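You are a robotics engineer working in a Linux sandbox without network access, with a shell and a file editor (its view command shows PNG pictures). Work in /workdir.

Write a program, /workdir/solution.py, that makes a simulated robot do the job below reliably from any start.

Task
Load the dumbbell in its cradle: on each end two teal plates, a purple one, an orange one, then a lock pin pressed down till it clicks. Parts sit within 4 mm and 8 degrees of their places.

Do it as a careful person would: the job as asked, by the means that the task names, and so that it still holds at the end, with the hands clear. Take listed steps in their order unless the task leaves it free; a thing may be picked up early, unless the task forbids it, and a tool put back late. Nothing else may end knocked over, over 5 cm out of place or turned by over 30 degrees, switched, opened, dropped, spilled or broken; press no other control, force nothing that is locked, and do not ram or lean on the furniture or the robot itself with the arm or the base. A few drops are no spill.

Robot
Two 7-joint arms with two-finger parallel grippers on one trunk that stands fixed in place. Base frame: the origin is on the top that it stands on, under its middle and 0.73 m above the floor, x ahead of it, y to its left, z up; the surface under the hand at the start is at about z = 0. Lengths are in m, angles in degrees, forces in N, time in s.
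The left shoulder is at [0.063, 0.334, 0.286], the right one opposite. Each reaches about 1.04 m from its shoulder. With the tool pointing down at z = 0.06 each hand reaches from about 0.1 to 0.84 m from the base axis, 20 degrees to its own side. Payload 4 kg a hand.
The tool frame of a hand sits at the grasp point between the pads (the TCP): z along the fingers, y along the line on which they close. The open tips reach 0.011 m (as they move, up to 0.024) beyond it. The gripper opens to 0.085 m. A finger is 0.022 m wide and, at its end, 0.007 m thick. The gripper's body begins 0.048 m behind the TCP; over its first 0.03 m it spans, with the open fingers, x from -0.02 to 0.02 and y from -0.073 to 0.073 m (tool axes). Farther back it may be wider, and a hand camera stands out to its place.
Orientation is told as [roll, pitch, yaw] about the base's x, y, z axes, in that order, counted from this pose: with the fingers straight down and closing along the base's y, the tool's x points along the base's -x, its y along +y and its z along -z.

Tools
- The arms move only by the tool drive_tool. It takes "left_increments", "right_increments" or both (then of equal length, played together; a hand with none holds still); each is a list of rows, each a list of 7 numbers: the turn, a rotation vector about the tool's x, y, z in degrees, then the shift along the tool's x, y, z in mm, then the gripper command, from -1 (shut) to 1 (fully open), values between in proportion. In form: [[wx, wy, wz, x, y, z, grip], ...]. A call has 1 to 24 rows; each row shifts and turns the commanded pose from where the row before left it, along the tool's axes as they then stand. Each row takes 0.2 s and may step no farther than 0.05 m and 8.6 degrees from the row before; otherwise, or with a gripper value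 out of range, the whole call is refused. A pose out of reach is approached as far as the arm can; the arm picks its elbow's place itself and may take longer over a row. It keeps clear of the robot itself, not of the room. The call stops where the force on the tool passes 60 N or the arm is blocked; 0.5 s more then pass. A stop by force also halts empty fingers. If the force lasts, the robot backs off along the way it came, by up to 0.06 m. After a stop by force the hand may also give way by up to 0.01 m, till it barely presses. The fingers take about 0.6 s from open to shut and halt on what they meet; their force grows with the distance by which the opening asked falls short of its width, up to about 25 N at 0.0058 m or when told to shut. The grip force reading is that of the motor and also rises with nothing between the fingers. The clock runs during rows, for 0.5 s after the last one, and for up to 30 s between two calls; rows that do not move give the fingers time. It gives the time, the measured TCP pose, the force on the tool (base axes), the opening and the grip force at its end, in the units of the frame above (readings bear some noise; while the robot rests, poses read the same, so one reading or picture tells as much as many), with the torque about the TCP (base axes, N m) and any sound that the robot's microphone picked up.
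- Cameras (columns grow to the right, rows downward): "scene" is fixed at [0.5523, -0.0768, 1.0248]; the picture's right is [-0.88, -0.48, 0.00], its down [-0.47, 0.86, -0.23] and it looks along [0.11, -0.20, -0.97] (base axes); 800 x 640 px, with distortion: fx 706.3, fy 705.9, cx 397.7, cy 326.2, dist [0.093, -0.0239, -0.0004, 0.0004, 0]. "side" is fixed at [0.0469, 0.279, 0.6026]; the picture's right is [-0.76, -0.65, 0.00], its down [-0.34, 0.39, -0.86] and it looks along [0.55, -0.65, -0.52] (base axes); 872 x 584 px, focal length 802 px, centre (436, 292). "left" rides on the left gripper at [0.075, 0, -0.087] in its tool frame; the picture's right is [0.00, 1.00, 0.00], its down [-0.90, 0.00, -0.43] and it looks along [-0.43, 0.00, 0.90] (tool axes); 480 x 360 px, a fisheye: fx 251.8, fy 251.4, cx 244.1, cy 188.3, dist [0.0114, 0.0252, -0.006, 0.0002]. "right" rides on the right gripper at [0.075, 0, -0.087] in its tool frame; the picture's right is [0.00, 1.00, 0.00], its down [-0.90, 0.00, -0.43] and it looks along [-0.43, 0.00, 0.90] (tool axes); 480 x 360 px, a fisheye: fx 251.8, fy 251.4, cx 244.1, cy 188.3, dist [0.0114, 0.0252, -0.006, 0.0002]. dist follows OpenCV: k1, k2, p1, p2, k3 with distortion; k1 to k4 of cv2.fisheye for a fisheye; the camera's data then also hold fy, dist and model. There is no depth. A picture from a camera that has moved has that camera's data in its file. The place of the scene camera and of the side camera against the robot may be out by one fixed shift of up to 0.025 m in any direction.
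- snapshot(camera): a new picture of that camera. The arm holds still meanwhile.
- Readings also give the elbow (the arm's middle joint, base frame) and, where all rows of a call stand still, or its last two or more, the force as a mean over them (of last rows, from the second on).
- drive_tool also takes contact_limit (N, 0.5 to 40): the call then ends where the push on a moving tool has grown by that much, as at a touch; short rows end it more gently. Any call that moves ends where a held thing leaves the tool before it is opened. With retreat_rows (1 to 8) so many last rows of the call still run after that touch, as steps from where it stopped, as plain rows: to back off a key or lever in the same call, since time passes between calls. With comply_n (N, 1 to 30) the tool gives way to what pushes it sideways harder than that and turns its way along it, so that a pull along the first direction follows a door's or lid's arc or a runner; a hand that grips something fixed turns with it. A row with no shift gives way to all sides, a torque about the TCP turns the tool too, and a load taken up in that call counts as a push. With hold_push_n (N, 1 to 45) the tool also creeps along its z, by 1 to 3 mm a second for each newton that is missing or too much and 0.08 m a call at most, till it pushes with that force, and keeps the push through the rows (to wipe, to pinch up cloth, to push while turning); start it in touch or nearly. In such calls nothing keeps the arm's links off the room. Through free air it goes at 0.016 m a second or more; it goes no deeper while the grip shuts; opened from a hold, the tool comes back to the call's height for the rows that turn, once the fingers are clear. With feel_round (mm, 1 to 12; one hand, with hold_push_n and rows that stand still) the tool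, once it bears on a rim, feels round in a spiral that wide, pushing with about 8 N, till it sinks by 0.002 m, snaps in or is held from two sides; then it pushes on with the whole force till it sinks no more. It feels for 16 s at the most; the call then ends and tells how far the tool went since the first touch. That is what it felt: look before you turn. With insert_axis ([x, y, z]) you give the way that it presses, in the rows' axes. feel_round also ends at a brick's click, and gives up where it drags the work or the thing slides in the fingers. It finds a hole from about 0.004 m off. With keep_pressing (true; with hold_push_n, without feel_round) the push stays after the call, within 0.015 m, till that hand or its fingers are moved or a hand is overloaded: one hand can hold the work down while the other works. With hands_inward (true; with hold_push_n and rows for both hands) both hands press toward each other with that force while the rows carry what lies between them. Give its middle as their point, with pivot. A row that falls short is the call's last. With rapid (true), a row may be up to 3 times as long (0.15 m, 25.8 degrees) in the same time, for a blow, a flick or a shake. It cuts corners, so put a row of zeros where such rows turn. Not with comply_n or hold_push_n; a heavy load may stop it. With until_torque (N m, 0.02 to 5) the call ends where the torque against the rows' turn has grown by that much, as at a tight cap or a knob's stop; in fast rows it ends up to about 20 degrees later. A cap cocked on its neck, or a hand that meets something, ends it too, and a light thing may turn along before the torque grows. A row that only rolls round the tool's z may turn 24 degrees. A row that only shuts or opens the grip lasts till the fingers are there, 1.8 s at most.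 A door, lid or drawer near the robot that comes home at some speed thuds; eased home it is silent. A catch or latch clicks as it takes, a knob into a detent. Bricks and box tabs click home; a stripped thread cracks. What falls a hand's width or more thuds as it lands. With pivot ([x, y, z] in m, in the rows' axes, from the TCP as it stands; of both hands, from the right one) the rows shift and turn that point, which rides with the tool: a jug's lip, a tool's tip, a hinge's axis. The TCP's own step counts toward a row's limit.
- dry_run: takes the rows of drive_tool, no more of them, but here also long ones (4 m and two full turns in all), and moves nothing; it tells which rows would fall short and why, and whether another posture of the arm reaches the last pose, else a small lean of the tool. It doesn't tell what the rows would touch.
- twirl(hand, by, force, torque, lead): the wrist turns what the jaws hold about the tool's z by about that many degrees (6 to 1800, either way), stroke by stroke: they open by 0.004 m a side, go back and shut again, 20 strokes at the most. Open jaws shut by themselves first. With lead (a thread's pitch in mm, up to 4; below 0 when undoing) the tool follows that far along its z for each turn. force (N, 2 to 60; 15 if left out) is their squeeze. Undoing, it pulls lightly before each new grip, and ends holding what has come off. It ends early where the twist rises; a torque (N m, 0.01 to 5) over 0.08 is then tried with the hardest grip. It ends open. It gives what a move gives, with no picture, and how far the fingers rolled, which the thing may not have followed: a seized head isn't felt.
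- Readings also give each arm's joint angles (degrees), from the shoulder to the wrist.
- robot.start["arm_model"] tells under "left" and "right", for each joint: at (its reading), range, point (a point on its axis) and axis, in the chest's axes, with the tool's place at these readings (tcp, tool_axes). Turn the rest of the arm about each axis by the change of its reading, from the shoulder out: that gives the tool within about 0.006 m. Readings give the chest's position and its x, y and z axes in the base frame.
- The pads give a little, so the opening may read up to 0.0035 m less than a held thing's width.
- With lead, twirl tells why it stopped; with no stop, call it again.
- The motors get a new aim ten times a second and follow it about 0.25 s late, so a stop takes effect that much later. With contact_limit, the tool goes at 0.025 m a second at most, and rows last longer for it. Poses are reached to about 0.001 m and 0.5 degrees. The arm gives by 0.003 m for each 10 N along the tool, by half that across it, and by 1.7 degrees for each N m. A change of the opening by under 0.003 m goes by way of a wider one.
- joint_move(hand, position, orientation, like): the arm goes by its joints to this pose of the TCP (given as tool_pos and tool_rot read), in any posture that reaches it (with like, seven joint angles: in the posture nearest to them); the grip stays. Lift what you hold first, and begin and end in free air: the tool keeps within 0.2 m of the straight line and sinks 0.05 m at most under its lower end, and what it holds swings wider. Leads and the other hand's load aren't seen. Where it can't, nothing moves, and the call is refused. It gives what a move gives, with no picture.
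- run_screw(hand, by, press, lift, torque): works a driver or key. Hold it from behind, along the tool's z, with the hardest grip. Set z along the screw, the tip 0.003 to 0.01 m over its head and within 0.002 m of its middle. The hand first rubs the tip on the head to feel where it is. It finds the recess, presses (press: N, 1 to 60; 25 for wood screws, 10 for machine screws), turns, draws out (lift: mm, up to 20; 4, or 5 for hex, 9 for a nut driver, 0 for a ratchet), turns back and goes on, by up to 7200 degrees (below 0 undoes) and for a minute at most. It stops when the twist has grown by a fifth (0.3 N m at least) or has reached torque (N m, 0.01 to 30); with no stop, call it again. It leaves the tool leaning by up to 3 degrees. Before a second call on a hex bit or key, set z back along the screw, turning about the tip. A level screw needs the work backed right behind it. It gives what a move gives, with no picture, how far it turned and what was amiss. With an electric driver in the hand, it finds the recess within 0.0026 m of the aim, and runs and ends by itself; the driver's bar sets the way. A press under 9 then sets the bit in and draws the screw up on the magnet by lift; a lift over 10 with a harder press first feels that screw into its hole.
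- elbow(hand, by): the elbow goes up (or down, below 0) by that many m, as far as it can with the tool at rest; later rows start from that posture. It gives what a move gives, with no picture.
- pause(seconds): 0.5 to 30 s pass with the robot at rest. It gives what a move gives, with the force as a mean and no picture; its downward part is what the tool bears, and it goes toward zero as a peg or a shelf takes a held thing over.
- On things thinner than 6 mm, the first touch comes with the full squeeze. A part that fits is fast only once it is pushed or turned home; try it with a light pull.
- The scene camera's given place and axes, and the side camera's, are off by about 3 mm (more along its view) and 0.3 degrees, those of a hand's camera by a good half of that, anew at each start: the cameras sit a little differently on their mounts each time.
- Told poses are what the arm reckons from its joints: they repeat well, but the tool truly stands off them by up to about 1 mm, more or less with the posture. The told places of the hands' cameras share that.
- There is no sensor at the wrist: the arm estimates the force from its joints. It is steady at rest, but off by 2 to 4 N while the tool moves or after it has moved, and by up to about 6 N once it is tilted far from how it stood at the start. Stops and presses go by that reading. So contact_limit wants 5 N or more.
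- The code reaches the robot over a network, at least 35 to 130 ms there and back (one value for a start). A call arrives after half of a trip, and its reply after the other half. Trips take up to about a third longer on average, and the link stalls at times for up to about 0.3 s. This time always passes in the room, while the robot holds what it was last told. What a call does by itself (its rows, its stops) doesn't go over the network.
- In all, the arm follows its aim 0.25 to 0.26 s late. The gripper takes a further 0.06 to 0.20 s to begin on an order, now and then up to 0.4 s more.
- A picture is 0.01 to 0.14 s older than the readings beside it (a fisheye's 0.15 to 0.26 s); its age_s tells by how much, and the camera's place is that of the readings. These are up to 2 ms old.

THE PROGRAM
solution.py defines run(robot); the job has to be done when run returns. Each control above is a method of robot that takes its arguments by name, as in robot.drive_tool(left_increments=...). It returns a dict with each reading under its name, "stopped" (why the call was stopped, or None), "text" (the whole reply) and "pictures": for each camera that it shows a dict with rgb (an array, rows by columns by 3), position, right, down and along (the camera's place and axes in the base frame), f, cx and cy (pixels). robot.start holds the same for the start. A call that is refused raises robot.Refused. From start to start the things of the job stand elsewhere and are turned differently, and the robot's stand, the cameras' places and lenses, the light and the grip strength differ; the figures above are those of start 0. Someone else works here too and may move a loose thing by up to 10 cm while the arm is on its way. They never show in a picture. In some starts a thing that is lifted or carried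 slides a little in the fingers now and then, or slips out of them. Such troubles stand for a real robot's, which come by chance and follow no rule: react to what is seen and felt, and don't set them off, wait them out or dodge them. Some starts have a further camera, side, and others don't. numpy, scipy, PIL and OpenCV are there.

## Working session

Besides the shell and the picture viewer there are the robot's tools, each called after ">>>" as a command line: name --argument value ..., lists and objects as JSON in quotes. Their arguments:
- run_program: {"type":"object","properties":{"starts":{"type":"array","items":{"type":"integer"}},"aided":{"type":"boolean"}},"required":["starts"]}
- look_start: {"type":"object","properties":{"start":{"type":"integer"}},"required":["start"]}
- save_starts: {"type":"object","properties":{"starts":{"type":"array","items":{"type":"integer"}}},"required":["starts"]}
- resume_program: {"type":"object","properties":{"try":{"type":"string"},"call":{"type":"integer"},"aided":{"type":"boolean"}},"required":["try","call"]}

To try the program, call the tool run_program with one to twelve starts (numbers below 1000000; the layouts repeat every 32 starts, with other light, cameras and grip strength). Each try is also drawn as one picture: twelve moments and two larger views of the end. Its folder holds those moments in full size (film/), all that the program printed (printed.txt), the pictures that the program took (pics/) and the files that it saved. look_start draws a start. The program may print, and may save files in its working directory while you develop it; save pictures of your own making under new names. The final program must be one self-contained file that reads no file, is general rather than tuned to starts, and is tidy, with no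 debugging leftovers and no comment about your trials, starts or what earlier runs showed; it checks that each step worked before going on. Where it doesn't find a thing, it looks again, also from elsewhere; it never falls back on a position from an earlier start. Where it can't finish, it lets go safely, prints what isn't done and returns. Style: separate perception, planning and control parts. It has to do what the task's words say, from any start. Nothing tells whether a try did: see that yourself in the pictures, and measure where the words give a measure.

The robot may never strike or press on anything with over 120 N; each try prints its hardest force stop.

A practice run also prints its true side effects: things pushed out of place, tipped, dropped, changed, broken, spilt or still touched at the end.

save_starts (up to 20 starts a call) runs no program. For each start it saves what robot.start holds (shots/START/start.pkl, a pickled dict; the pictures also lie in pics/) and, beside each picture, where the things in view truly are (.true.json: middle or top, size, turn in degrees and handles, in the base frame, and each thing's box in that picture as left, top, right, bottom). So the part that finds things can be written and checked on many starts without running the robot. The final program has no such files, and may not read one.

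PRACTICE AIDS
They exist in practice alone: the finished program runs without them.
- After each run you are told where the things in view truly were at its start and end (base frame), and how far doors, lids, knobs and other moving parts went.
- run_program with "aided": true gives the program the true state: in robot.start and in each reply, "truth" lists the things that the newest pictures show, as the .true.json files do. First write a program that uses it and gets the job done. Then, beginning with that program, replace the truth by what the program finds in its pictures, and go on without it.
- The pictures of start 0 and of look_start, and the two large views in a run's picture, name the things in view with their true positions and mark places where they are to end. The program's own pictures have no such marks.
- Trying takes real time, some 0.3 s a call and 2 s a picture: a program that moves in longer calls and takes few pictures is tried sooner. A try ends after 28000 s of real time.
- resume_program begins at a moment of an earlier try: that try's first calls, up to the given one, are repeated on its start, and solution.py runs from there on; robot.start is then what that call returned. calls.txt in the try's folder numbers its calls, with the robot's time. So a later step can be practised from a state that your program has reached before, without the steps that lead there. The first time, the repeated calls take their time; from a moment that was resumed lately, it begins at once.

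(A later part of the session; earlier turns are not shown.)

```bash
cd /workdir; mkdir -p v; cat > tools_a.py <<'E'
import pickle,json,numpy as np,cv2
for i in range(32):
    s=pickle.load(open(f'shots/{i}/start.pkl','rb'))
    th={}
    for c in ['scene','side','left','right']:
        try: t=json.load(open(f'shots/{i}/pics/000_{c}.true.json'))
        except: continue
        for x in t['things']: th[(x['name'],tuple(x['centre']))]=x
    print('==',i,list(s['pictures']),s['left_tool_pos'],s['right_tool_pos'],s['chest position'], s['pictures']['scene']['position'])
    for k in sorted(th):
        x=th[k]
        if 'weight' in x['name']: continue
        print('   ',x['name'],x['centre'],x['size'],x['yaw'],x['tilt'],x['foot_top_z'])
    print('    plates',[(x['name'][0],x['centre'][:2],x['yaw']) for x in sorted(th.values(),key=lambda x:x['centre'][0]) if 'weight' in x['name']])
E
python3 tools_a.py
```

```text
== 0 ['scene', 'right', 'left', 'side'] [0.459, 0.0045, 0.3716] [0.4077, -0.4929, 0.3233] [-0.0002, -0.0001, 0.2858] [ 0.5523 -0.0768  1.0248]
    bar rest [0.557, -0.305, 0.019] [0.11, 0.06, 0.037] 178.0 0 [0.0, 0.037]
    dumbbell bar [0.557, -0.305, 0.032] [0.246, 0.04, 0.04] 178.0 0 [0.012, 0.052]
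    dumbbell leaflet [0.463, -0.589, 0.133] [0.42, 0.193, 0.265] 169.0 0 [0.0, 0.265]
    lock pin [0.47, -0.407, 0.021] [0.018, 0.018, 0.042] -102.0 91 [0.012, 0.031]
    lock pin [0.621, -0.384, 0.021] [0.018, 0.018, 0.042] -18.0 91 [0.012, 0.031]
    plate rack [0.362, -0.224, 0.019] [0.22, 0.06, 0.038] -178.0 0 [0.0, 0.038]
    plates [('s', [0.272, -0.227], -88.0), ('l', [0.317, -0.225], -88.0), ('m', [0.362, -0.224], -88.0), ('l', [0.407, -0.222], -88.0), ('l', [0.69, -0.207], -94.0), ('m', [0.735, -0.21], -94.0), ('s', [0.78, -0.213], -94.0), ('l', [0.825, -0.216], -94.0)]
== 1 ['scene', 'right', 'left', 'side'] [0.4594, -0.0032, 0.372] [0.4652, -0.4835, 0.2767] [-0.0, 0.0001, 0.2858] [ 0.5725 -0.0634  1.0246]
    bar rest [0.482, -0.365, 0.019] [0.11, 0.06, 0.037] 177.0 0 [0.0, 0.037]
    dumbbell bar [0.482, -0.365, 0.032] [0.246, 0.04, 0.04] 177.0 0 [0.012, 0.052]
    dumbbell leaflet [0.419, -0.76, 0.133] [0.42, 0.193, 0.265] 180.0 0 [0.0, 0.265]
    lock pin [0.476, -0.209, 0.021] [0.018, 0.018, 0.042] -13.0 0 [0.0, 0.042]
    lock pin [0.596, -0.237, 0.021] [0.018, 0.018, 0.042] 38.0 0 [0.0, 0.042]
    plate rack [0.306, -0.263, 0.019] [0.22, 0.06, 0.038] -179.0 0 [0.0, 0.038]
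    plate rack [0.712, -0.265, 0.019] [0.22, 0.06, 0.038] -177.0 0 [0.0, 0.038]
    plates [('s', [0.216, -0.265], -89.0), ('l', [0.261, -0.264], -89.0), ('m', [0.306, -0.263], -89.0), ('l', [0.351, -0.262], -89.0), ('l', [0.667, -0.267], -87.0), ('m', [0.712, -0.265], -87.0), ('s', [0.756, -0.262], -87.0), ('l', [0.801, -0.26], -87.0)]
== 2 ['scene', 'right', 'left', 'side'] [0.4587, -0.03, 0.3719] [0.3515, -0.4861, 0.3544] [-0.0001, 0.0001, 0.2857] [0.6212 0.0365 1.341 ]
    bar rest [0.54, -0.355, 0.019] [0.11, 0.06, 0.037] 180.0 0 [0.0, 0.037]
    dumbbell bar [0.548, -0.402, 0.031] [0.246, 0.04, 0.04] 80.0 1 [0.009, 0.053]
    dumbbell leaflet [0.455, -0.708, 0.133] [0.42, 0.193, 0.265] -177.0 0 [0.0, 0.265]
    lock pin [0.439, -0.366, 0.021] [0.018, 0.018, 0.042] -5.0 0 [0.0, 0.042]
    lock pin [0.742, -0.334, 0.021] [0.018, 0.018, 0.042] 12.0 0 [0.0, 0.042]
    plate rack [0.366, -0.266, 0.019] [0.22, 0.06, 0.038] 175.0 0 [0.0, 0.038]
    plates [('s', [0.277, -0.258], -95.0), ('l', [0.322, -0.262], -95.0), ('m', [0.366, -0.266], -95.0), ('l', [0.411, -0.269], -95.0), ('l', [0.672, -0.254], -94.0), ('m', [0.717, -0.257], -94.0), ('s', [0.762, -0.26], -94.0), ('l', [0.807, -0.263], -94.0)]
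== 3 ['scene', 'right', 'left', 'side'] [0.4596, -0.0016, 0.3622] [0.4301, -0.6456, 0.2985] [0.0001, -0.0, 0.2859] [0.4564 0.013  0.9936]
    dumbbell bar [0.547, -0.33, 0.02] [0.246, 0.04, 0.04] -176.0 79 [-0.004, 0.043]
    dumbbell leaflet [0.419, -0.63, 0.133] [0.42, 0.193, 0.265] -175.0 0 [0.0, 0.265]
    lock pin [0.476, -0.214, 0.021] [0.018, 0.018, 0.042] -107.0 0 [0.0, 0.042]
    lock pin [0.705, -0.334, 0.021] [0.018, 0.018, 0.042] 54.0 0 [0.0, 0.042]
    plates [('s', [0.23, -0.262], -94.0), ('l', [0.275, -0.265], -94.0), ('m', [0.32, -0.268], -94.0), ('l', [0.365, -0.271], -94.0), ('l', [0.695, -0.253], -82.0), ('m', [0.739, -0.246], -82.0), ('s', [0.784, -0.24], -82.0), ('l', [0.829, -0.234], -82.0)]
== 4 ['scene', 'right', 'left', 'side'] [0.4585, -0.0373, 0.3718] [0.5165, -0.5439, 0.2769] [0.0, -0.0001, 0.2859] [0.649  0.0192 0.9851]
    bar rest [0.54, -0.305, 0.019] [0.11, 0.06, 0.037] 180.0 0 [0.0, 0.037]
    dumbbell bar [0.531, -0.326, 0.031] [0.246, 0.04, 0.04] 85.0 11 [0.005, 0.057]
    dumbbell leaflet [0.436, -0.676, 0.133] [0.42, 0.193, 0.265] -171.0 0 [0.0, 0.265]
    lock pin [0.45, -0.157, 0.021] [0.018, 0.018, 0.042] -130.0 0 [0.0, 0.042]
    lock pin [0.623, -0.18, 0.021] [0.018, 0.018, 0.042] 176.0 0 [0.0, 0.042]
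    plate rack [0.342, -0.254, 0.019] [0.22, 0.06, 0.038] 176.0 0 [0.0, 0.038]
    plate rack [0.737, -0.29, 0.019] [0.22, 0.06, 0.038] 169.0 0 [0.0, 0.038]
    plates [('s', [0.252, -0.247], -94.0), ('l', [0.297, -0.251], -94.0), ('m', [0.342, -0.254], -94.0), ('l', [0.387, -0.257], -94.0), ('l', [0.693, -0.281], -101.0), ('m', [0.737, -0.29], -101.0), ('s', [0.781, -0.299], -101.0), ('l', [0.825, -0.308], -101.0)]
== 5 ['scene', 'right', 'left', 'side'] [0.4535, -0.0764, 0.3718] [0.3824, -0.4738, 0.3438] [-0.0, 0.0001, 0.2857] [ 0.3433 -0.1379  1.0085]
    bar rest [0.54, -0.305, 0.019] [0.11, 0.06, 0.037] 180.0 0 [0.0, 0.037]
    dumbbell bar [0.715, -0.368, 0.021] [0.246, 0.04, 0.04] -166.0 1 [-0.001, 0.043]
    dumbbell leaflet [0.431, -0.653, 0.133] [0.42, 0.193, 0.265] 179.0 0 [0.0, 0.265]
    lock pin [0.427, -0.37, 0.021] [0.018, 0.018, 0.042] 171.0 0 [0.0, 0.042]
    lock pin [0.619, -0.289, 0.021] [0.018, 0.018, 0.042] -103.0 0 [0.0, 0.042]
    plate rack [0.328, -0.263, 0.019] [0.22, 0.06, 0.038] -174.0 0 [0.0, 0.038]
    plates [('s', [0.238, -0.272], -84.0), ('l', [0.283, -0.267], -84.0), ('m', [0.328, -0.263], -84.0), ('l', [0.373, -0.258], -84.0), ('l', [0.658, -0.211], -93.0), ('m', [0.702, -0.213], -93.0), ('s', [0.747, -0.216], -93.0), ('l', [0.792, -0.218], -93.0)]
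== 6 ['scene', 'right', 'left', 'side'] [0.5431, -0.0181, 0.2971] [0.4253, -0.6217, 0.3267] [-0.0001, -0.0001, 0.2858] [ 0.7818 -0.1609  0.9662]
    bar rest [0.533, -0.398, 0.019] [0.11, 0.06, 0.037] 179.0 0 [0.0, 0.037]
    dumbbell bar [0.533, -0.398, 0.032] [0.246, 0.04, 0.04] 179.0 0 [0.012, 0.052]
    dumbbell leaflet [0.515, -0.795, 0.133] [0.42, 0.193, 0.265] -179.0 0 [0.0, 0.265]
    lock pin [0.434, -0.268, 0.021] [0.018, 0.018, 0.042] 7.0 0 [0.0, 0.042]
    lock pin [0.718, -0.487, 0.009] [0.018, 0.018, 0.042] 177.0 91 [-0.004, 0.022]
    plate rack [0.34, -0.325, 0.019] [0.22, 0.06, 0.038] 180.0 0 [0.0, 0.038]
    plate rack [0.704, -0.312, 0.019] [0.22, 0.06, 0.038] -177.0 0 [0.0, 0.038]
    plates [('s', [0.25, -0.325], -90.0), ('l', [0.295, -0.325], -90.0), ('m', [0.34, -0.325], -90.0), ('l', [0.385, -0.325], -90.0), ('l', [0.659, -0.314], -87.0), ('m', [0.704, -0.312], -87.0), ('s', [0.749, -0.31], -87.0), ('l', [0.794, -0.308], -87.0)]
== 7 ['scene', 'right', 'left', 'side'] [0.5426, 0.0199, 0.3084] [0.4604, -0.6206, 0.2707] [0.0, -0.0, 0.2858] [ 0.6197 -0.1016  1.0172]
    bar rest [0.54, -0.305, 0.019] [0.11, 0.06, 0.037] 180.0 0 [0.0, 0.037]
    dumbbell bar [0.721, -0.365, 0.02] [0.246, 0.04, 0.04] -32.0 0 [0.0, 0.04]
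    dumbbell leaflet [0.486, -0.642, 0.133] [0.42, 0.193, 0.265] -170.0 0 [0.0, 0.265]
    lock pin [0.437, -0.279, 0.021] [0.018, 0.018, 0.042] 178.0 0 [0.0, 0.042]
    lock pin [0.623, -0.155, 0.021] [0.018, 0.018, 0.042] -150.0 0 [0.0, 0.042]
    plate rack [0.316, -0.293, 0.019] [0.22, 0.06, 0.038] -171.0 0 [0.0, 0.038]
    plate rack [0.74, -0.225, 0.019] [0.22, 0.06, 0.038] 180.0 0 [0.0, 0.038]
    plates [('s', [0.227, -0.307], -81.0), ('l', [0.271, -0.3], -81.0), ('m', [0.316, -0.293], -81.0), ('l', [0.36, -0.285], -81.0), ('l', [0.695, -0.225], -90.0), ('m', [0.74, -0.225], -90.0), ('s', [0.785, -0.225], -90.0), ('l', [0.83, -0.225], -90.0)]
== 8 ['scene', 'right', 'left', 'side'] [0.5424, 0.0247, 0.3011] [0.4803, -0.4419, 0.3172] [0.0, 0.0, 0.2858] [ 0.6936 -0.1339  1.0067]
    bar rest [0.64, -0.305, 0.019] [0.11, 0.06, 0.037] 180.0 0 [0.0, 0.037]
    dumbbell bar [0.64, -0.305, 0.032] [0.246, 0.04, 0.04] 180.0 0 [0.012, 0.052]
    dumbbell leaflet [0.581, -0.619, 0.133] [0.42, 0.193, 0.265] 163.0 0 [0.0, 0.265]
    lock pin [0.531, -0.361, 0.021] [0.018, 0.018, 0.042] -98.0 0 [0.0, 0.042]
    lock pin [0.64, -0.251, 0.021] [0.018, 0.018, 0.042] -1.0 0 [0.0, 0.042]
    plate rack [0.483, -0.193, 0.019] [0.22, 0.06, 0.038] 180.0 0 [0.0, 0.038]
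    plate rack [0.763, -0.222, 0.019] [0.22, 0.06, 0.038] 177.0 0 [0.0, 0.038]
    plates [('s', [0.393, -0.193], -90.0), ('l', [0.438, -0.193], -90.0), ('m', [0.483, -0.194], -90.0), ('l', [0.528, -0.194], -90.0), ('l', [0.718, -0.219], -93.0), ('m', [0.763, -0.222], -93.0), ('s', [0.808, -0.224], -93.0), ('l', [0.853, -0.227], -93.0)]
== 9 ['scene', 'right', 'left', 'side'] [0.4574, -0.0484, 0.3716] [0.4857, -0.5766, 0.2905] [0.0001, 0.0001, 0.286] [ 0.447  -0.0706  1.0077]
    bar rest [0.504, -0.373, 0.019] [0.11, 0.06, 0.037] -173.0 0 [0.0, 0.037]
    dumbbell bar [0.504, -0.373, 0.032] [0.246, 0.04, 0.04] -173.0 0 [0.012, 0.052]
    dumbbell leaflet [0.517, -0.736, 0.133] [0.42, 0.193, 0.265] 172.0 0 [0.0, 0.265]
    lock pin [0.416, -0.276, 0.019] [0.018, 0.018, 0.042] -110.0 91 [0.01, 0.029]
    lock pin [0.744, -0.203, 0.021] [0.018, 0.018, 0.042] 143.0 0 [0.0, 0.042]
    plate rack [0.333, -0.249, 0.019] [0.22, 0.06, 0.038] 179.0 0 [0.0, 0.038]
    plates [('s', [0.243, -0.248], -91.0), ('l', [0.288, -0.249], -91.0), ('m', [0.333, -0.249], -91.0), ('l', [0.378, -0.25], -91.0), ('l', [0.65, -0.275], -91.0), ('m', [0.695, -0.275], -91.0), ('s', [0.74, -0.276], -91.0), ('l', [0.785, -0.276], -91.0)]
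== 10 ['scene', 'right', 'left', 'side'] [0.4596, -0.0226, 0.3721] [0.4459, -0.4406, 0.2649] [-0.0002, -0.0, 0.286] [ 0.832  -0.0718  0.9705]
    bar rest [0.538, -0.314, 0.019] [0.11, 0.06, 0.037] 178.0 0 [0.0, 0.037]
    dumbbell bar [0.538, -0.314, 0.032] [0.246, 0.04, 0.04] 178.0 0 [0.012, 0.052]
    dumbbell leaflet [0.492, -0.655, 0.133] [0.42, 0.193, 0.265] 173.0 0 [0.0, 0.265]
    lock pin [0.439, -0.378, 0.021] [0.018, 0.018, 0.042] 112.0 91 [0.012, 0.031]
    lock pin [0.724, -0.166, 0.021] [0.018, 0.018, 0.042] 71.0 0 [0.0, 0.042]
    plate rack [0.376, -0.208, 0.019] [0.22, 0.06, 0.038] 179.0 0 [0.0, 0.038]
    plate rack [0.74, -0.239, 0.019] [0.22, 0.06, 0.038] -180.0 0 [0.0, 0.038]
    plates [('s', [0.286, -0.207], -91.0), ('l', [0.331, -0.207], -91.0), ('m', [0.376, -0.208], -91.0), ('l', [0.421, -0.209], -91.0), ('l', [0.695, -0.239], -90.0), ('m', [0.74, -0.239], -90.0), ('s', [0.785, -0.239], -90.0), ('l', [0.83, -0.238], -90.0)]
== 11 ['scene', 'right', 'left', 'side'] [0.459, -0.028, 0.3715] [0.3964, -0.4862, 0.3641] [0.0, -0.0, 0.2857] [ 0.521  -0.186   1.0266]
    bar rest [0.574, -0.353, 0.019] [0.11, 0.06, 0.037] 177.0 0 [0.0, 0.037]
    dumbbell bar [0.574, -0.353, 0.032] [0.246, 0.04, 0.04] 177.0 0 [0.012, 0.052]
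    dumbbell leaflet [0.53, -0.741, 0.133] [0.42, 0.193, 0.265] -173.0 0 [0.0, 0.265]
    lock pin [0.528, -0.258, 0.021] [0.018, 0.018, 0.042] 99.0 0 [0.0, 0.042]
    lock pin [0.722, -0.426, 0.021] [0.018, 0.018, 0.042] 75.0 0 [0.0, 0.042]
    plate rack [0.373, -0.259, 0.019] [0.22, 0.06, 0.038] 171.0 0 [0.0, 0.038]
    plates [('s', [0.284, -0.244], -99.0), ('l', [0.328, -0.251], -99.0), ('m', [0.373, -0.259], -99.0), ('l', [0.417, -0.266], -99.0), ('l', [0.713, -0.249], -95.0), ('m', [0.758, -0.253], -95.0), ('s', [0.803, -0.257], -95.0), ('l', [0.848, -0.262], -95.0)]
== 12 ['scene', 'right', 'left', 'side'] [0.5426, 0.031, 0.3105] [0.4049, -0.5018, 0.2893] [-0.0001, 0.0001, 0.2858] [ 0.4692 -0.2339  1.0292]
    bar rest [0.578, -0.33, 0.019] [0.11, 0.06, 0.037] 180.0 0 [0.0, 0.037]
    dumbbell bar [0.578, -0.33, 0.032] [0.246, 0.04, 0.04] 180.0 0 [0.012, 0.052]
    dumbbell leaflet [0.476, -0.615, 0.133] [0.42, 0.193, 0.265] -175.0 0 [0.0, 0.265]
    lock pin [0.509, -0.235, 0.009] [0.018, 0.018, 0.042] 174.0 91 [-0.002, 0.021]
    lock pin [0.657, -0.153, 0.021] [0.018, 0.018, 0.042] -112.0 0 [0.0, 0.042]
    plate rack [0.317, -0.225, 0.019] [0.22, 0.06, 0.038] 176.0 0 [0.0, 0.038]
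    plate rack [0.755, -0.212, 0.019] [0.22, 0.06, 0.038] 179.0 0 [0.0, 0.038]
    plates [('s', [0.227, -0.219], -94.0), ('l', [0.272, -0.222], -94.0), ('m', [0.317, -0.225], -94.0), ('l', [0.362, -0.227], -94.0), ('l', [0.71, -0.211], -91.0), ('m', [0.755, -0.212], -91.0), ('s', [0.8, -0.213], -91.0), ('l', [0.845, -0.214], -91.0)]
== 13 ['scene', 'right', 'left', 'side'] [0.4567, -0.0528, 0.372] [0.3972, -0.4848, 0.2829] [-0.0, 0.0, 0.2857] [ 0.6192 -0.0869  1.0372]
    bar rest [0.54, -0.305, 0.019] [0.11, 0.06, 0.037] 180.0 0 [0.0, 0.037]
    dumbbell bar [0.542, -0.353, 0.031] [0.246, 0.04, 0.04] -82.0 1 [0.009, 0.053]
    dumbbell leaflet [0.511, -0.605, 0.133] [0.42, 0.193, 0.265] 176.0 0 [0.0, 0.265]
    lock pin [0.477, -0.169, 0.021] [0.018, 0.018, 0.042] -136.0 0 [0.0, 0.042]
    lock pin [0.722, -0.31, 0.021] [0.018, 0.018, 0.042] -124.0 0 [0.0, 0.042]
    plate rack [0.344, -0.257, 0.019] [0.22, 0.06, 0.038] 166.0 0 [0.0, 0.038]
    plates [('s', [0.257, -0.235], -104.0), ('l', [0.301, -0.246], -104.0), ('m', [0.344, -0.257], -104.0), ('l', [0.388, -0.268], -104.0), ('l', [0.701, -0.19], -91.0), ('m', [0.746, -0.191], -91.0), ('s', [0.791, -0.191], -91.0), ('l', [0.836, -0.192], -91.0)]
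== 14 ['scene', 'right', 'left', 'side'] [0.4559, -0.0572, 0.3721] [0.4006, -0.4302, 0.2945] [0.0001, 0.0001, 0.2858] [ 0.8272 -0.0919  0.9915]
    bar rest [0.599, -0.325, 0.019] [0.11, 0.06, 0.037] -177.0 0 [0.0, 0.037]
    dumbbell bar [0.419, -0.344, 0.02] [0.246, 0.04, 0.04] -150.0 163 [-0.005, 0.045]
    dumbbell leaflet [0.442, -0.63, 0.133] [0.42, 0.193, 0.265] 168.0 0 [0.0, 0.265]
    lock pin [0.475, -0.203, 0.021] [0.018, 0.018, 0.042] -91.0 0 [0.0, 0.042]
    lock pin [0.707, -0.359, 0.021] [0.018, 0.018, 0.042] 116.0 0 [0.0, 0.042]
    plate rack [0.316, -0.214, 0.019] [0.22, 0.06, 0.038] 180.0 0 [0.0, 0.038]
    plates [('s', [0.226, -0.213], -90.0), ('l', [0.271, -0.214], -90.0), ('m', [0.316, -0.214], -90.0), ('l', [0.361, -0.214], -90.0), ('l', [0.678, -0.219], -97.0), ('m', [0.723, -0.224], -97.0), ('s', [0.767, -0.229], -97.0), ('l', [0.812, -0.234], -97.0)]
== 15 ['scene', 'right', 'left', 'side'] [0.4574, -0.045, 0.3721] [0.3999, -0.4262, 0.3567] [0.0, -0.0001, 0.2858] [ 0.8003 -0.1311  1.0003]
    bar rest [0.539, -0.29, 0.019] [0.11, 0.06, 0.037] -178.0 0 [0.0, 0.037]
    dumbbell bar [0.571, -0.336, 0.02] [0.246, 0.04, 0.04] -174.0 79 [-0.004, 0.043]
    dumbbell leaflet [0.468, -0.621, 0.133] [0.42, 0.193, 0.265] 169.0 0 [0.0, 0.265]
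    lock pin [0.515, -0.222, 0.019] [0.018, 0.018, 0.042] -86.0 91 [0.01, 0.029]
    lock pin [0.632, -0.278, 0.021] [0.018, 0.018, 0.042] -104.0 0 [0.0, 0.042]
    plate rack [0.435, -0.194, 0.019] [0.22, 0.06, 0.038] 178.0 0 [0.0, 0.038]
    plates [('s', [0.345, -0.191], -92.0), ('l', [0.39, -0.193], -92.0), ('m', [0.435, -0.194], -92.0), ('l', [0.48, -0.195], -92.0), ('l', [0.68, -0.204], -85.0), ('m', [0.725, -0.201], -85.0), ('s', [0.77, -0.197], -85.0), ('l', [0.814, -0.193], -85.0)]
== 16 ['scene', 'right', 'left', 'side'] [0.5423, 0.0311, 0.2921] [0.4331, -0.4577, 0.3201] [-0.0002, -0.0, 0.2859] [ 0.7649 -0.0071  0.9538]
    bar rest [0.533, -0.284, 0.019] [0.11, 0.06, 0.037] 180.0 0 [0.0, 0.037]
    dumbbell bar [0.622, -0.333, 0.02] [0.246, 0.04, 0.04] -178.0 45 [-0.008, 0.048]
    dumbbell leaflet [0.446, -0.621, 0.133] [0.42, 0.193, 0.265] -178.0 0 [0.0, 0.265]
    lock pin [0.469, -0.217, 0.009] [0.018, 0.018, 0.042] -174.0 91 [-0.004, 0.022]
    lock pin [0.711, -0.155, 0.021] [0.018, 0.018, 0.042] 157.0 0 [0.0, 0.042]
    plate rack [0.331, -0.225, 0.019] [0.22, 0.06, 0.038] -163.0 0 [0.0, 0.038]
    plate rack [0.74, -0.225, 0.019] [0.22, 0.06, 0.038] 180.0 0 [0.0, 0.038]
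    plates [('s', [0.245, -0.252], -73.0), ('l', [0.288, -0.239], -73.0), ('m', [0.331, -0.225], -73.0), ('l', [0.374, -0.212], -73.0), ('l', [0.695, -0.225], -90.0), ('m', [0.74, -0.225], -90.0), ('s', [0.785, -0.225], -90.0), ('l', [0.83, -0.225], -90.0)]
== 17 ['scene', 'right', 'left', 'side'] [0.4592, -0.0284, 0.3716] [0.4273, -0.4584, 0.343] [0.0001, 0.0001, 0.2858] [0.8487 0.015  1.3334]
    bar rest [0.538, -0.305, 0.019] [0.11, 0.06, 0.037] -179.0 0 [0.0, 0.037]
    dumbbell bar [0.545, -0.269, 0.025] [0.246, 0.04, 0.04] -95.0 5 [-0.007, 0.057]
    dumbbell leaflet [0.531, -0.644, 0.133] [0.42, 0.193, 0.265] 179.0 0 [0.0, 0.265]
    lock pin [0.392, -0.341, 0.021] [0.018, 0.018, 0.042] -137.0 0 [0.0, 0.042]
    lock pin [0.621, -0.391, 0.021] [0.018, 0.018, 0.042] -129.0 91 [0.012, 0.031]
    plate rack [0.346, -0.236, 0.019] [0.22, 0.06, 0.038] 176.0 0 [0.0, 0.038]
    plates [('s', [0.257, -0.229], -94.0), ('l', [0.301, -0.233], -94.0), ('m', [0.346, -0.236], -94.0), ('l', [0.391, -0.24], -94.0), ('l', [0.707, -0.241], -72.0), ('m', [0.75, -0.227], -72.0), ('s', [0.792, -0.213], -72.0), ('l', [0.835, -0.199], -72.0)]
== 18 ['scene', 'right', 'left', 'side'] [0.5401, -0.0601, 0.2893] [0.4625, -0.5699, 0.3226] [-0.0, -0.0, 0.2859] [ 0.362  -0.1685  1.032 ]
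    bar rest [0.54, -0.305, 0.019] [0.11, 0.06, 0.037] 180.0 0 [0.0, 0.037]
    dumbbell bar [0.531, -0.395, 0.029] [0.246, 0.04, 0.04] -83.0 4 [0.0, 0.057]
    dumbbell leaflet [0.432, -0.688, 0.133] [0.42, 0.193, 0.265] 180.0 0 [0.0, 0.265]
    lock pin [0.458, -0.272, 0.021] [0.018, 0.018, 0.042] -136.0 0 [0.0, 0.042]
    lock pin [0.71, -0.361, 0.021] [0.018, 0.018, 0.042] 82.0 0 [0.0, 0.042]
    plate rack [0.323, -0.265, 0.019] [0.22, 0.06, 0.038] -165.0 0 [0.0, 0.038]
    plate rack [0.727, -0.228, 0.019] [0.22, 0.06, 0.038] 178.0 0 [0.0, 0.038]
    plates [('s', [0.236, -0.289], -75.0), ('l', [0.28, -0.277], -75.0), ('m', [0.323, -0.265], -75.0), ('l', [0.367, -0.253], -75.0), ('l', [0.682, -0.227], -92.0), ('m', [0.727, -0.228], -92.0), ('s', [0.772, -0.23], -92.0), ('l', [0.817, -0.232], -92.0)]
== 19 ['scene', 'right', 'left', 'side'] [0.543, 0.0048, 0.3116] [0.4077, -0.4768, 0.2789] [0.0, -0.0, 0.2857] [ 0.6789 -0.0835  0.9815]
    bar rest [0.572, -0.301, 0.019] [0.11, 0.06, 0.037] 179.0 0 [0.0, 0.037]
    dumbbell bar [0.572, -0.301, 0.032] [0.246, 0.04, 0.04] 179.0 0 [0.012, 0.052]
    dumbbell leaflet [0.476, -0.581, 0.133] [0.42, 0.193, 0.265] 176.0 0 [0.0, 0.265]
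    lock pin [0.437, -0.378, 0.021] [0.018, 0.018, 0.042] -20.0 0 [0.0, 0.042]
    lock pin [0.629, -0.386, 0.021] [0.018, 0.018, 0.042] -12.0 91 [0.012, 0.031]
    plate rack [0.378, -0.203, 0.019] [0.22, 0.06, 0.038] -175.0 0 [0.0, 0.038]
    plate rack [0.709, -0.208, 0.019] [0.22, 0.06, 0.038] 174.0 0 [0.0, 0.038]
    plates [('s', [0.289, -0.212], -85.0), ('l', [0.334, -0.207], -85.0), ('m', [0.378, -0.203], -85.0), ('l', [0.423, -0.199], -85.0), ('l', [0.664, -0.203], -96.0), ('m', [0.709, -0.208], -96.0), ('s', [0.754, -0.213], -96.0), ('l', [0.799, -0.217], -96.0)]
== 20 ['scene', 'right', 'left', 'side'] [0.4545, -0.071, 0.3714] [0.3906, -0.432, 0.3371] [0.0001, 0.0002, 0.2858] [ 0.8411 -0.2926  1.0273]
    bar rest [0.504, -0.386, 0.019] [0.11, 0.06, 0.037] -180.0 0 [0.0, 0.037]
    dumbbell bar [0.504, -0.386, 0.032] [0.246, 0.04, 0.04] -180.0 0 [0.012, 0.052]
    dumbbell leaflet [0.471, -0.751, 0.133] [0.42, 0.193, 0.265] 163.0 0 [0.0, 0.265]
    lock pin [0.453, -0.478, 0.021] [0.018, 0.018, 0.042] -137.0 91 [0.012, 0.031]
    lock pin [0.721, -0.431, 0.021] [0.018, 0.018, 0.042] -28.0 0 [0.0, 0.042]
    plate rack [0.327, -0.294, 0.019] [0.22, 0.06, 0.038] -176.0 0 [0.0, 0.038]
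    plates [('s', [0.237, -0.3], -86.0), ('l', [0.282, -0.297], -86.0), ('m', [0.327, -0.294], -86.0), ('l', [0.372, -0.291], -86.0), ('l', [0.67, -0.313], -88.0), ('m', [0.715, -0.312], -88.0), ('s', [0.76, -0.311], -88.0), ('l', [0.805, -0.309], -88.0)]
== 21 ['scene', 'right', 'left', 'side'] [0.4576, -0.0434, 0.3718] [0.3838, -0.4462, 0.3584] [-0.0001, -0.0, 0.2858] [ 0.767  -0.133   1.0029]
    bar rest [0.513, -0.371, 0.019] [0.11, 0.06, 0.037] -179.0 0 [0.0, 0.037]
    dumbbell bar [0.513, -0.371, 0.032] [0.246, 0.04, 0.04] -179.0 0 [0.012, 0.052]
    dumbbell leaflet [0.428, -0.686, 0.133] [0.42, 0.193, 0.265] -178.0 0 [0.0, 0.265]
    lock pin [0.436, -0.234, 0.021] [0.018, 0.018, 0.042] 13.0 0 [0.0, 0.042]
    lock pin [0.678, -0.413, 0.021] [0.018, 0.018, 0.042] -71.0 0 [0.0, 0.042]
    plate rack [0.36, -0.272, 0.019] [0.22, 0.06, 0.038] 178.0 0 [0.0, 0.038]
    plates [('s', [0.27, -0.269], -92.0), ('l', [0.315, -0.27], -92.0), ('m', [0.36, -0.272], -92.0), ('l', [0.405, -0.274], -92.0), ('l', [0.682, -0.261], -93.0), ('m', [0.727, -0.264], -93.0), ('s', [0.772, -0.266], -93.0), ('l', [0.817, -0.268], -93.0)]
== 22 ['scene', 'right', 'left', 'side'] [0.4599, -0.003, 0.3711] [0.4077, -0.5194, 0.3443] [-0.0001, 0.0002, 0.2858] [ 0.6272 -0.0338  1.0271]
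    bar rest [0.581, -0.309, 0.019] [0.11, 0.06, 0.037] 177.0 0 [0.0, 0.037]
    dumbbell bar [0.581, -0.309, 0.032] [0.246, 0.04, 0.04] 177.0 0 [0.012, 0.052]
    dumbbell leaflet [0.483, -0.659, 0.133] [0.42, 0.193, 0.265] 168.0 0 [0.0, 0.265]
    lock pin [0.391, -0.323, 0.021] [0.018, 0.018, 0.042] 144.0 0 [0.0, 0.042]
    lock pin [0.749, -0.284, 0.021] [0.018, 0.018, 0.042] 19.0 0 [0.0, 0.042]
    plate rack [0.344, -0.217, 0.019] [0.22, 0.06, 0.038] -175.0 0 [0.0, 0.038]
    plates [('s', [0.255, -0.225], -85.0), ('l', [0.299, -0.221], -85.0), ('m', [0.344, -0.217], -85.0), ('l', [0.389, -0.213], -85.0), ('l', [0.674, -0.219], -91.0), ('m', [0.719, -0.22], -91.0), ('s', [0.764, -0.221], -91.0), ('l', [0.809, -0.221], -91.0)]
== 23 ['scene', 'right', 'left', 'side'] [0.4585, -0.035, 0.3714] [0.4324, -0.4956, 0.3526] [0.0001, -0.0001, 0.2858] [ 0.6882 -0.0408  0.9755]
    bar rest [0.546, -0.372, 0.019] [0.11, 0.06, 0.037] 174.0 0 [0.0, 0.037]
    dumbbell bar [0.546, -0.372, 0.032] [0.246, 0.04, 0.04] 174.0 0 [0.012, 0.052]
    dumbbell leaflet [0.454, -0.629, 0.133] [0.42, 0.193, 0.265] 173.0 0 [0.0, 0.265]
    lock pin [0.432, -0.294, 0.019] [0.018, 0.018, 0.042] -108.0 91 [0.008, 0.03]
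    lock pin [0.71, -0.393, 0.021] [0.018, 0.018, 0.042] 28.0 0 [0.0, 0.042]
    plate rack [0.349, -0.278, 0.019] [0.22, 0.06, 0.038] -174.0 0 [0.0, 0.038]
    plates [('s', [0.259, -0.288], -84.0), ('l', [0.304, -0.283], -84.0), ('m', [0.349, -0.278], -84.0), ('l', [0.394, -0.273], -84.0), ('l', [0.68, -0.263], -97.0), ('m', [0.724, -0.269], -97.0), ('s', [0.769, -0.274], -97.0), ('l', [0.814, -0.28], -97.0)]
== 24 ['scene', 'right', 'left', 'side'] [0.4599, 0.0102, 0.3609] [0.3566, -0.4912, 0.3497] [0.0, -0.0, 0.2856] [ 0.5555 -0.0547  1.0411]
    bar rest [0.521, -0.3, 0.019] [0.11, 0.06, 0.037] -177.0 0 [0.0, 0.037]
    dumbbell bar [0.521, -0.3, 0.032] [0.246, 0.04, 0.04] -177.0 0 [0.012, 0.052]
    dumbbell leaflet [0.42, -0.648, 0.133] [0.42, 0.193, 0.265] -174.0 0 [0.0, 0.265]
    lock pin [0.369, -0.152, 0.021] [0.018, 0.018, 0.042] 100.0 0 [0.0, 0.042]
    lock pin [0.627, -0.354, 0.021] [0.018, 0.018, 0.042] 88.0 0 [0.0, 0.042]
    plate rack [0.311, -0.228, 0.019] [0.22, 0.06, 0.038] 180.0 0 [0.0, 0.038]
    plates [('s', [0.221, -0.227], -90.0), ('l', [0.266, -0.227], -90.0), ('m', [0.311, -0.228], -90.0), ('l', [0.356, -0.228], -90.0), ('l', [0.688, -0.197], -86.0), ('m', [0.733, -0.194], -86.0), ('s', [0.778, -0.192], -86.0), ('l', [0.823, -0.189], -86.0)]
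== 25 ['scene', 'right', 'left', 'side'] [0.4592, -0.0196, 0.361] [0.5009, -0.5351, 0.2853] [0.0001, 0.0001, 0.2857] [ 0.7177 -0.144   1.0549]
    bar rest [0.553, -0.309, 0.019] [0.11, 0.06, 0.037] -179.0 0 [0.0, 0.037]
    dumbbell bar [0.553, -0.309, 0.032] [0.246, 0.04, 0.04] -179.0 0 [0.012, 0.052]
    dumbbell leaflet [0.441, -0.636, 0.133] [0.42, 0.193, 0.265] 170.0 0 [0.0, 0.265]
    lock pin [0.443, -0.373, 0.021] [0.018, 0.018, 0.042] 30.0 91 [0.012, 0.031]
    lock pin [0.624, -0.179, 0.021] [0.018, 0.018, 0.042] -90.0 0 [0.0, 0.042]
    plate rack [0.342, -0.219, 0.019] [0.22, 0.06, 0.038] -171.0 0 [0.0, 0.038]
    plates [('s', [0.253, -0.233], -81.0), ('l', [0.298, -0.226], -81.0), ('m', [0.342, -0.219], -81.0), ('l', [0.387, -0.213], -81.0), ('l', [0.708, -0.2], -90.0), ('m', [0.753, -0.2], -90.0), ('s', [0.798, -0.199], -90.0), ('l', [0.843, -0.199], -90.0)]
== 26 ['scene', 'right', 'left', 'side'] [0.4565, -0.0494, 0.3713] [0.3441, -0.4837, 0.3568] [-0.0002, 0.0, 0.2857] [ 0.5683 -0.1993  1.0265]
    bar rest [0.533, -0.318, 0.019] [0.11, 0.06, 0.037] 177.0 0 [0.0, 0.037]
    dumbbell bar [0.533, -0.318, 0.032] [0.246, 0.04, 0.04] 177.0 0 [0.012, 0.052]
    dumbbell leaflet [0.52, -0.709, 0.133] [0.42, 0.193, 0.265] -177.0 0 [0.0, 0.265]
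    lock pin [0.48, -0.223, 0.021] [0.018, 0.018, 0.042] 157.0 0 [0.0, 0.042]
    lock pin [0.731, -0.322, 0.021] [0.018, 0.018, 0.042] -150.0 0 [0.0, 0.042]
    plate rack [0.318, -0.215, 0.019] [0.22, 0.06, 0.038] 168.0 0 [0.0, 0.038]
    plate rack [0.653, -0.209, 0.019] [0.22, 0.06, 0.038] 172.0 0 [0.0, 0.038]
    plates [('s', [0.23, -0.196], -102.0), ('l', [0.274, -0.206], -102.0), ('m', [0.318, -0.215], -102.0), ('l', [0.362, -0.225], -102.0), ('l', [0.608, -0.203], -98.0), ('m', [0.653, -0.209], -98.0), ('s', [0.697, -0.216], -98.0), ('l', [0.742, -0.222], -98.0)]
== 27 ['scene', 'right', 'left', 'side'] [0.4589, -0.0301, 0.3723] [0.43, -0.5276, 0.2773] [0.0, 0.0002, 0.2857] [ 0.4501 -0.1461  1.0027]
    bar rest [0.508, -0.423, 0.019] [0.11, 0.06, 0.037] 178.0 0 [0.0, 0.037]
    dumbbell bar [0.508, -0.423, 0.032] [0.246, 0.04, 0.04] 178.0 0 [0.012, 0.052]
    dumbbell leaflet [0.47, -0.729, 0.133] [0.42, 0.193, 0.265] -170.0 0 [0.0, 0.265]
    lock pin [0.443, -0.261, 0.021] [0.018, 0.018, 0.042] 129.0 0 [0.0, 0.042]
    lock pin [0.682, -0.466, 0.021] [0.018, 0.018, 0.042] 79.0 0 [0.0, 0.042]
    plate rack [0.331, -0.326, 0.019] [0.22, 0.06, 0.038] 179.0 0 [0.0, 0.038]
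    plate rack [0.669, -0.292, 0.019] [0.22, 0.06, 0.038] -177.0 0 [0.0, 0.038]
    plates [('s', [0.241, -0.325], -91.0), ('l', [0.286, -0.326], -91.0), ('m', [0.331, -0.326], -91.0), ('l', [0.376, -0.327], -91.0), ('l', [0.624, -0.295], -87.0), ('m', [0.669, -0.292], -87.0), ('s', [0.714, -0.29], -87.0), ('l', [0.759, -0.287], -87.0)]
== 28 ['scene', 'right', 'left', 'side'] [0.4577, -0.0449, 0.3722] [0.4126, -0.4339, 0.3337] [0.0, -0.0, 0.2858] [ 0.4561 -0.3427  1.0445]
    bar rest [0.581, -0.365, 0.019] [0.11, 0.06, 0.037] 179.0 0 [0.0, 0.037]
    dumbbell bar [0.613, -0.415, 0.032] [0.246, 0.04, 0.04] 179.0 0 [0.012, 0.052]
    dumbbell leaflet [0.478, -0.688, 0.133] [0.42, 0.193, 0.265] -164.0 0 [0.0, 0.265]
    lock pin [0.483, -0.275, 0.021] [0.018, 0.018, 0.042] -41.0 0 [0.0, 0.042]
    lock pin [0.686, -0.212, 0.021] [0.018, 0.018, 0.042] 14.0 0 [0.0, 0.042]
    plate rack [0.366, -0.331, 0.019] [0.22, 0.06, 0.038] -174.0 0 [0.0, 0.038]
    plates [('s', [0.277, -0.341], -84.0), ('l', [0.321, -0.336], -84.0), ('m', [0.366, -0.331], -84.0), ('l', [0.411, -0.326], -84.0), ('l', [0.731, -0.297], -92.0), ('m', [0.776, -0.299], -92.0), ('s', [0.821, -0.3], -92.0), ('l', [0.866, -0.302], -92.0)]
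== 29 ['scene', 'right', 'left', 'side'] [0.5416, -0.0416, 0.2965] [0.4386, -0.4855, 0.3003] [-0.0001, -0.0, 0.2859] [ 0.3526 -0.0312  0.9672]
    bar rest [0.54, -0.305, 0.019] [0.11, 0.06, 0.037] 180.0 0 [0.0, 0.037]
    dumbbell bar [0.54, -0.305, 0.032] [0.246, 0.04, 0.04] 180.0 0 [0.012, 0.052]
    dumbbell leaflet [0.492, -0.644, 0.133] [0.42, 0.193, 0.265] -173.0 0 [0.0, 0.265]
    lock pin [0.377, -0.305, 0.021] [0.018, 0.018, 0.042] -109.0 0 [0.0, 0.042]
    lock pin [0.651, -0.362, 0.021] [0.018, 0.018, 0.042] 131.0 0 [0.0, 0.042]
    plate rack [0.316, -0.212, 0.019] [0.22, 0.06, 0.038] 180.0 0 [0.0, 0.038]
    plate rack [0.712, -0.217, 0.019] [0.22, 0.06, 0.038] 174.0 0 [0.0, 0.038]
    plates [('s', [0.226, -0.212], -90.0), ('l', [0.271, -0.212], -90.0), ('m', [0.316, -0.212], -90.0), ('l', [0.361, -0.212], -90.0), ('l', [0.667, -0.213], -96.0), ('m', [0.712, -0.217], -96.0), ('s', [0.756, -0.221], -96.0), ('l', [0.801, -0.226], -96.0)]
== 30 ['scene', 'right', 'left', 'side'] [0.4597, 0.0076, 0.3721] [0.3976, -0.485, 0.3043] [0.0001, -0.0001, 0.2857] [ 0.4201 -0.0953  1.011 ]
    bar rest [0.514, -0.317, 0.019] [0.11, 0.06, 0.037] -176.0 0 [0.0, 0.037]
    dumbbell bar [0.514, -0.317, 0.032] [0.246, 0.04, 0.04] -176.0 0 [0.012, 0.052]
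    dumbbell leaflet [0.464, -0.624, 0.133] [0.42, 0.193, 0.265] 178.0 0 [0.0, 0.265]
    lock pin [0.451, -0.237, 0.021] [0.018, 0.018, 0.042] 2.0 0 [0.0, 0.042]
    lock pin [0.613, -0.406, 0.021] [0.018, 0.018, 0.042] -178.0 91 [0.012, 0.031]
    plate rack [0.334, -0.21, 0.019] [0.22, 0.06, 0.038] -175.0 0 [0.0, 0.038]
    plates [('s', [0.244, -0.217], -85.0), ('l', [0.289, -0.214], -85.0), ('m', [0.334, -0.21], -85.0), ('l', [0.379, -0.206], -85.0), ('l', [0.705, -0.225], -95.0), ('m', [0.75, -0.229], -95.0), ('s', [0.794, -0.233], -95.0), ('l', [0.839, -0.237], -95.0)]
== 31 ['scene', 'right', 'left', 'side'] [0.4551, -0.067, 0.3721] [0.4382, -0.5564, 0.3667] [-0.0, 0.0001, 0.2859] [ 0.7437 -0.1034  0.9599]
    bar rest [0.64, -0.405, 0.019] [0.11, 0.06, 0.037] 180.0 0 [0.0, 0.037]
    dumbbell bar [0.64, -0.405, 0.032] [0.246, 0.04, 0.04] 180.0 0 [0.012, 0.052]
    dumbbell leaflet [0.574, -0.745, 0.133] [0.42, 0.193, 0.265] -162.0 0 [0.0, 0.265]
    lock pin [0.523, -0.271, 0.021] [0.018, 0.018, 0.042] 92.0 0 [0.0, 0.042]
    lock pin [0.748, -0.45, 0.009] [0.018, 0.018, 0.042] -144.0 91 [-0.002, 0.02]
    plate rack [0.426, -0.334, 0.019] [0.22, 0.06, 0.038] 178.0 0 [0.0, 0.038]
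    plates [('s', [0.336, -0.331], -92.0), ('l', [0.381, -0.332], -92.0), ('m', [0.426, -0.334], -92.0), ('l', [0.471, -0.336], -92.0), ('l', [0.699, -0.288], -89.0), ('m', [0.744, -0.288], -89.0), ('s', [0.789, -0.288], -89.0), ('l', [0.834, -0.287], -89.0)]
```

```bash
cd /workdir; python3 -c "
import pickle,cv2,numpy as np
s=pickle.load(open('shots/0/start.pkl','rb'))
im=s['pictures']['scene']['rgb'][:,:,::-1]
cv2.imwrite('v/a.png',cv2.resize(im[200:530,240:700],None,fx=3,fy=3,interpolation=cv2.INTER_CUBIC))
im=s['pictures']['side']['rgb'][:,:,::-1]
cv2.imwrite('v/b.png',cv2.resize(im[70:430,460:850],None,fx=3.5,fy=3.5,interpolation=cv2.INTER_CUBIC))
cv2.imwrite('v/c.png',cv2.resize(im[250:570,190:660],None,fx=3,fy=3,interpolation=cv2.INTER_CUBIC))
"
```

```text
(no output)
```

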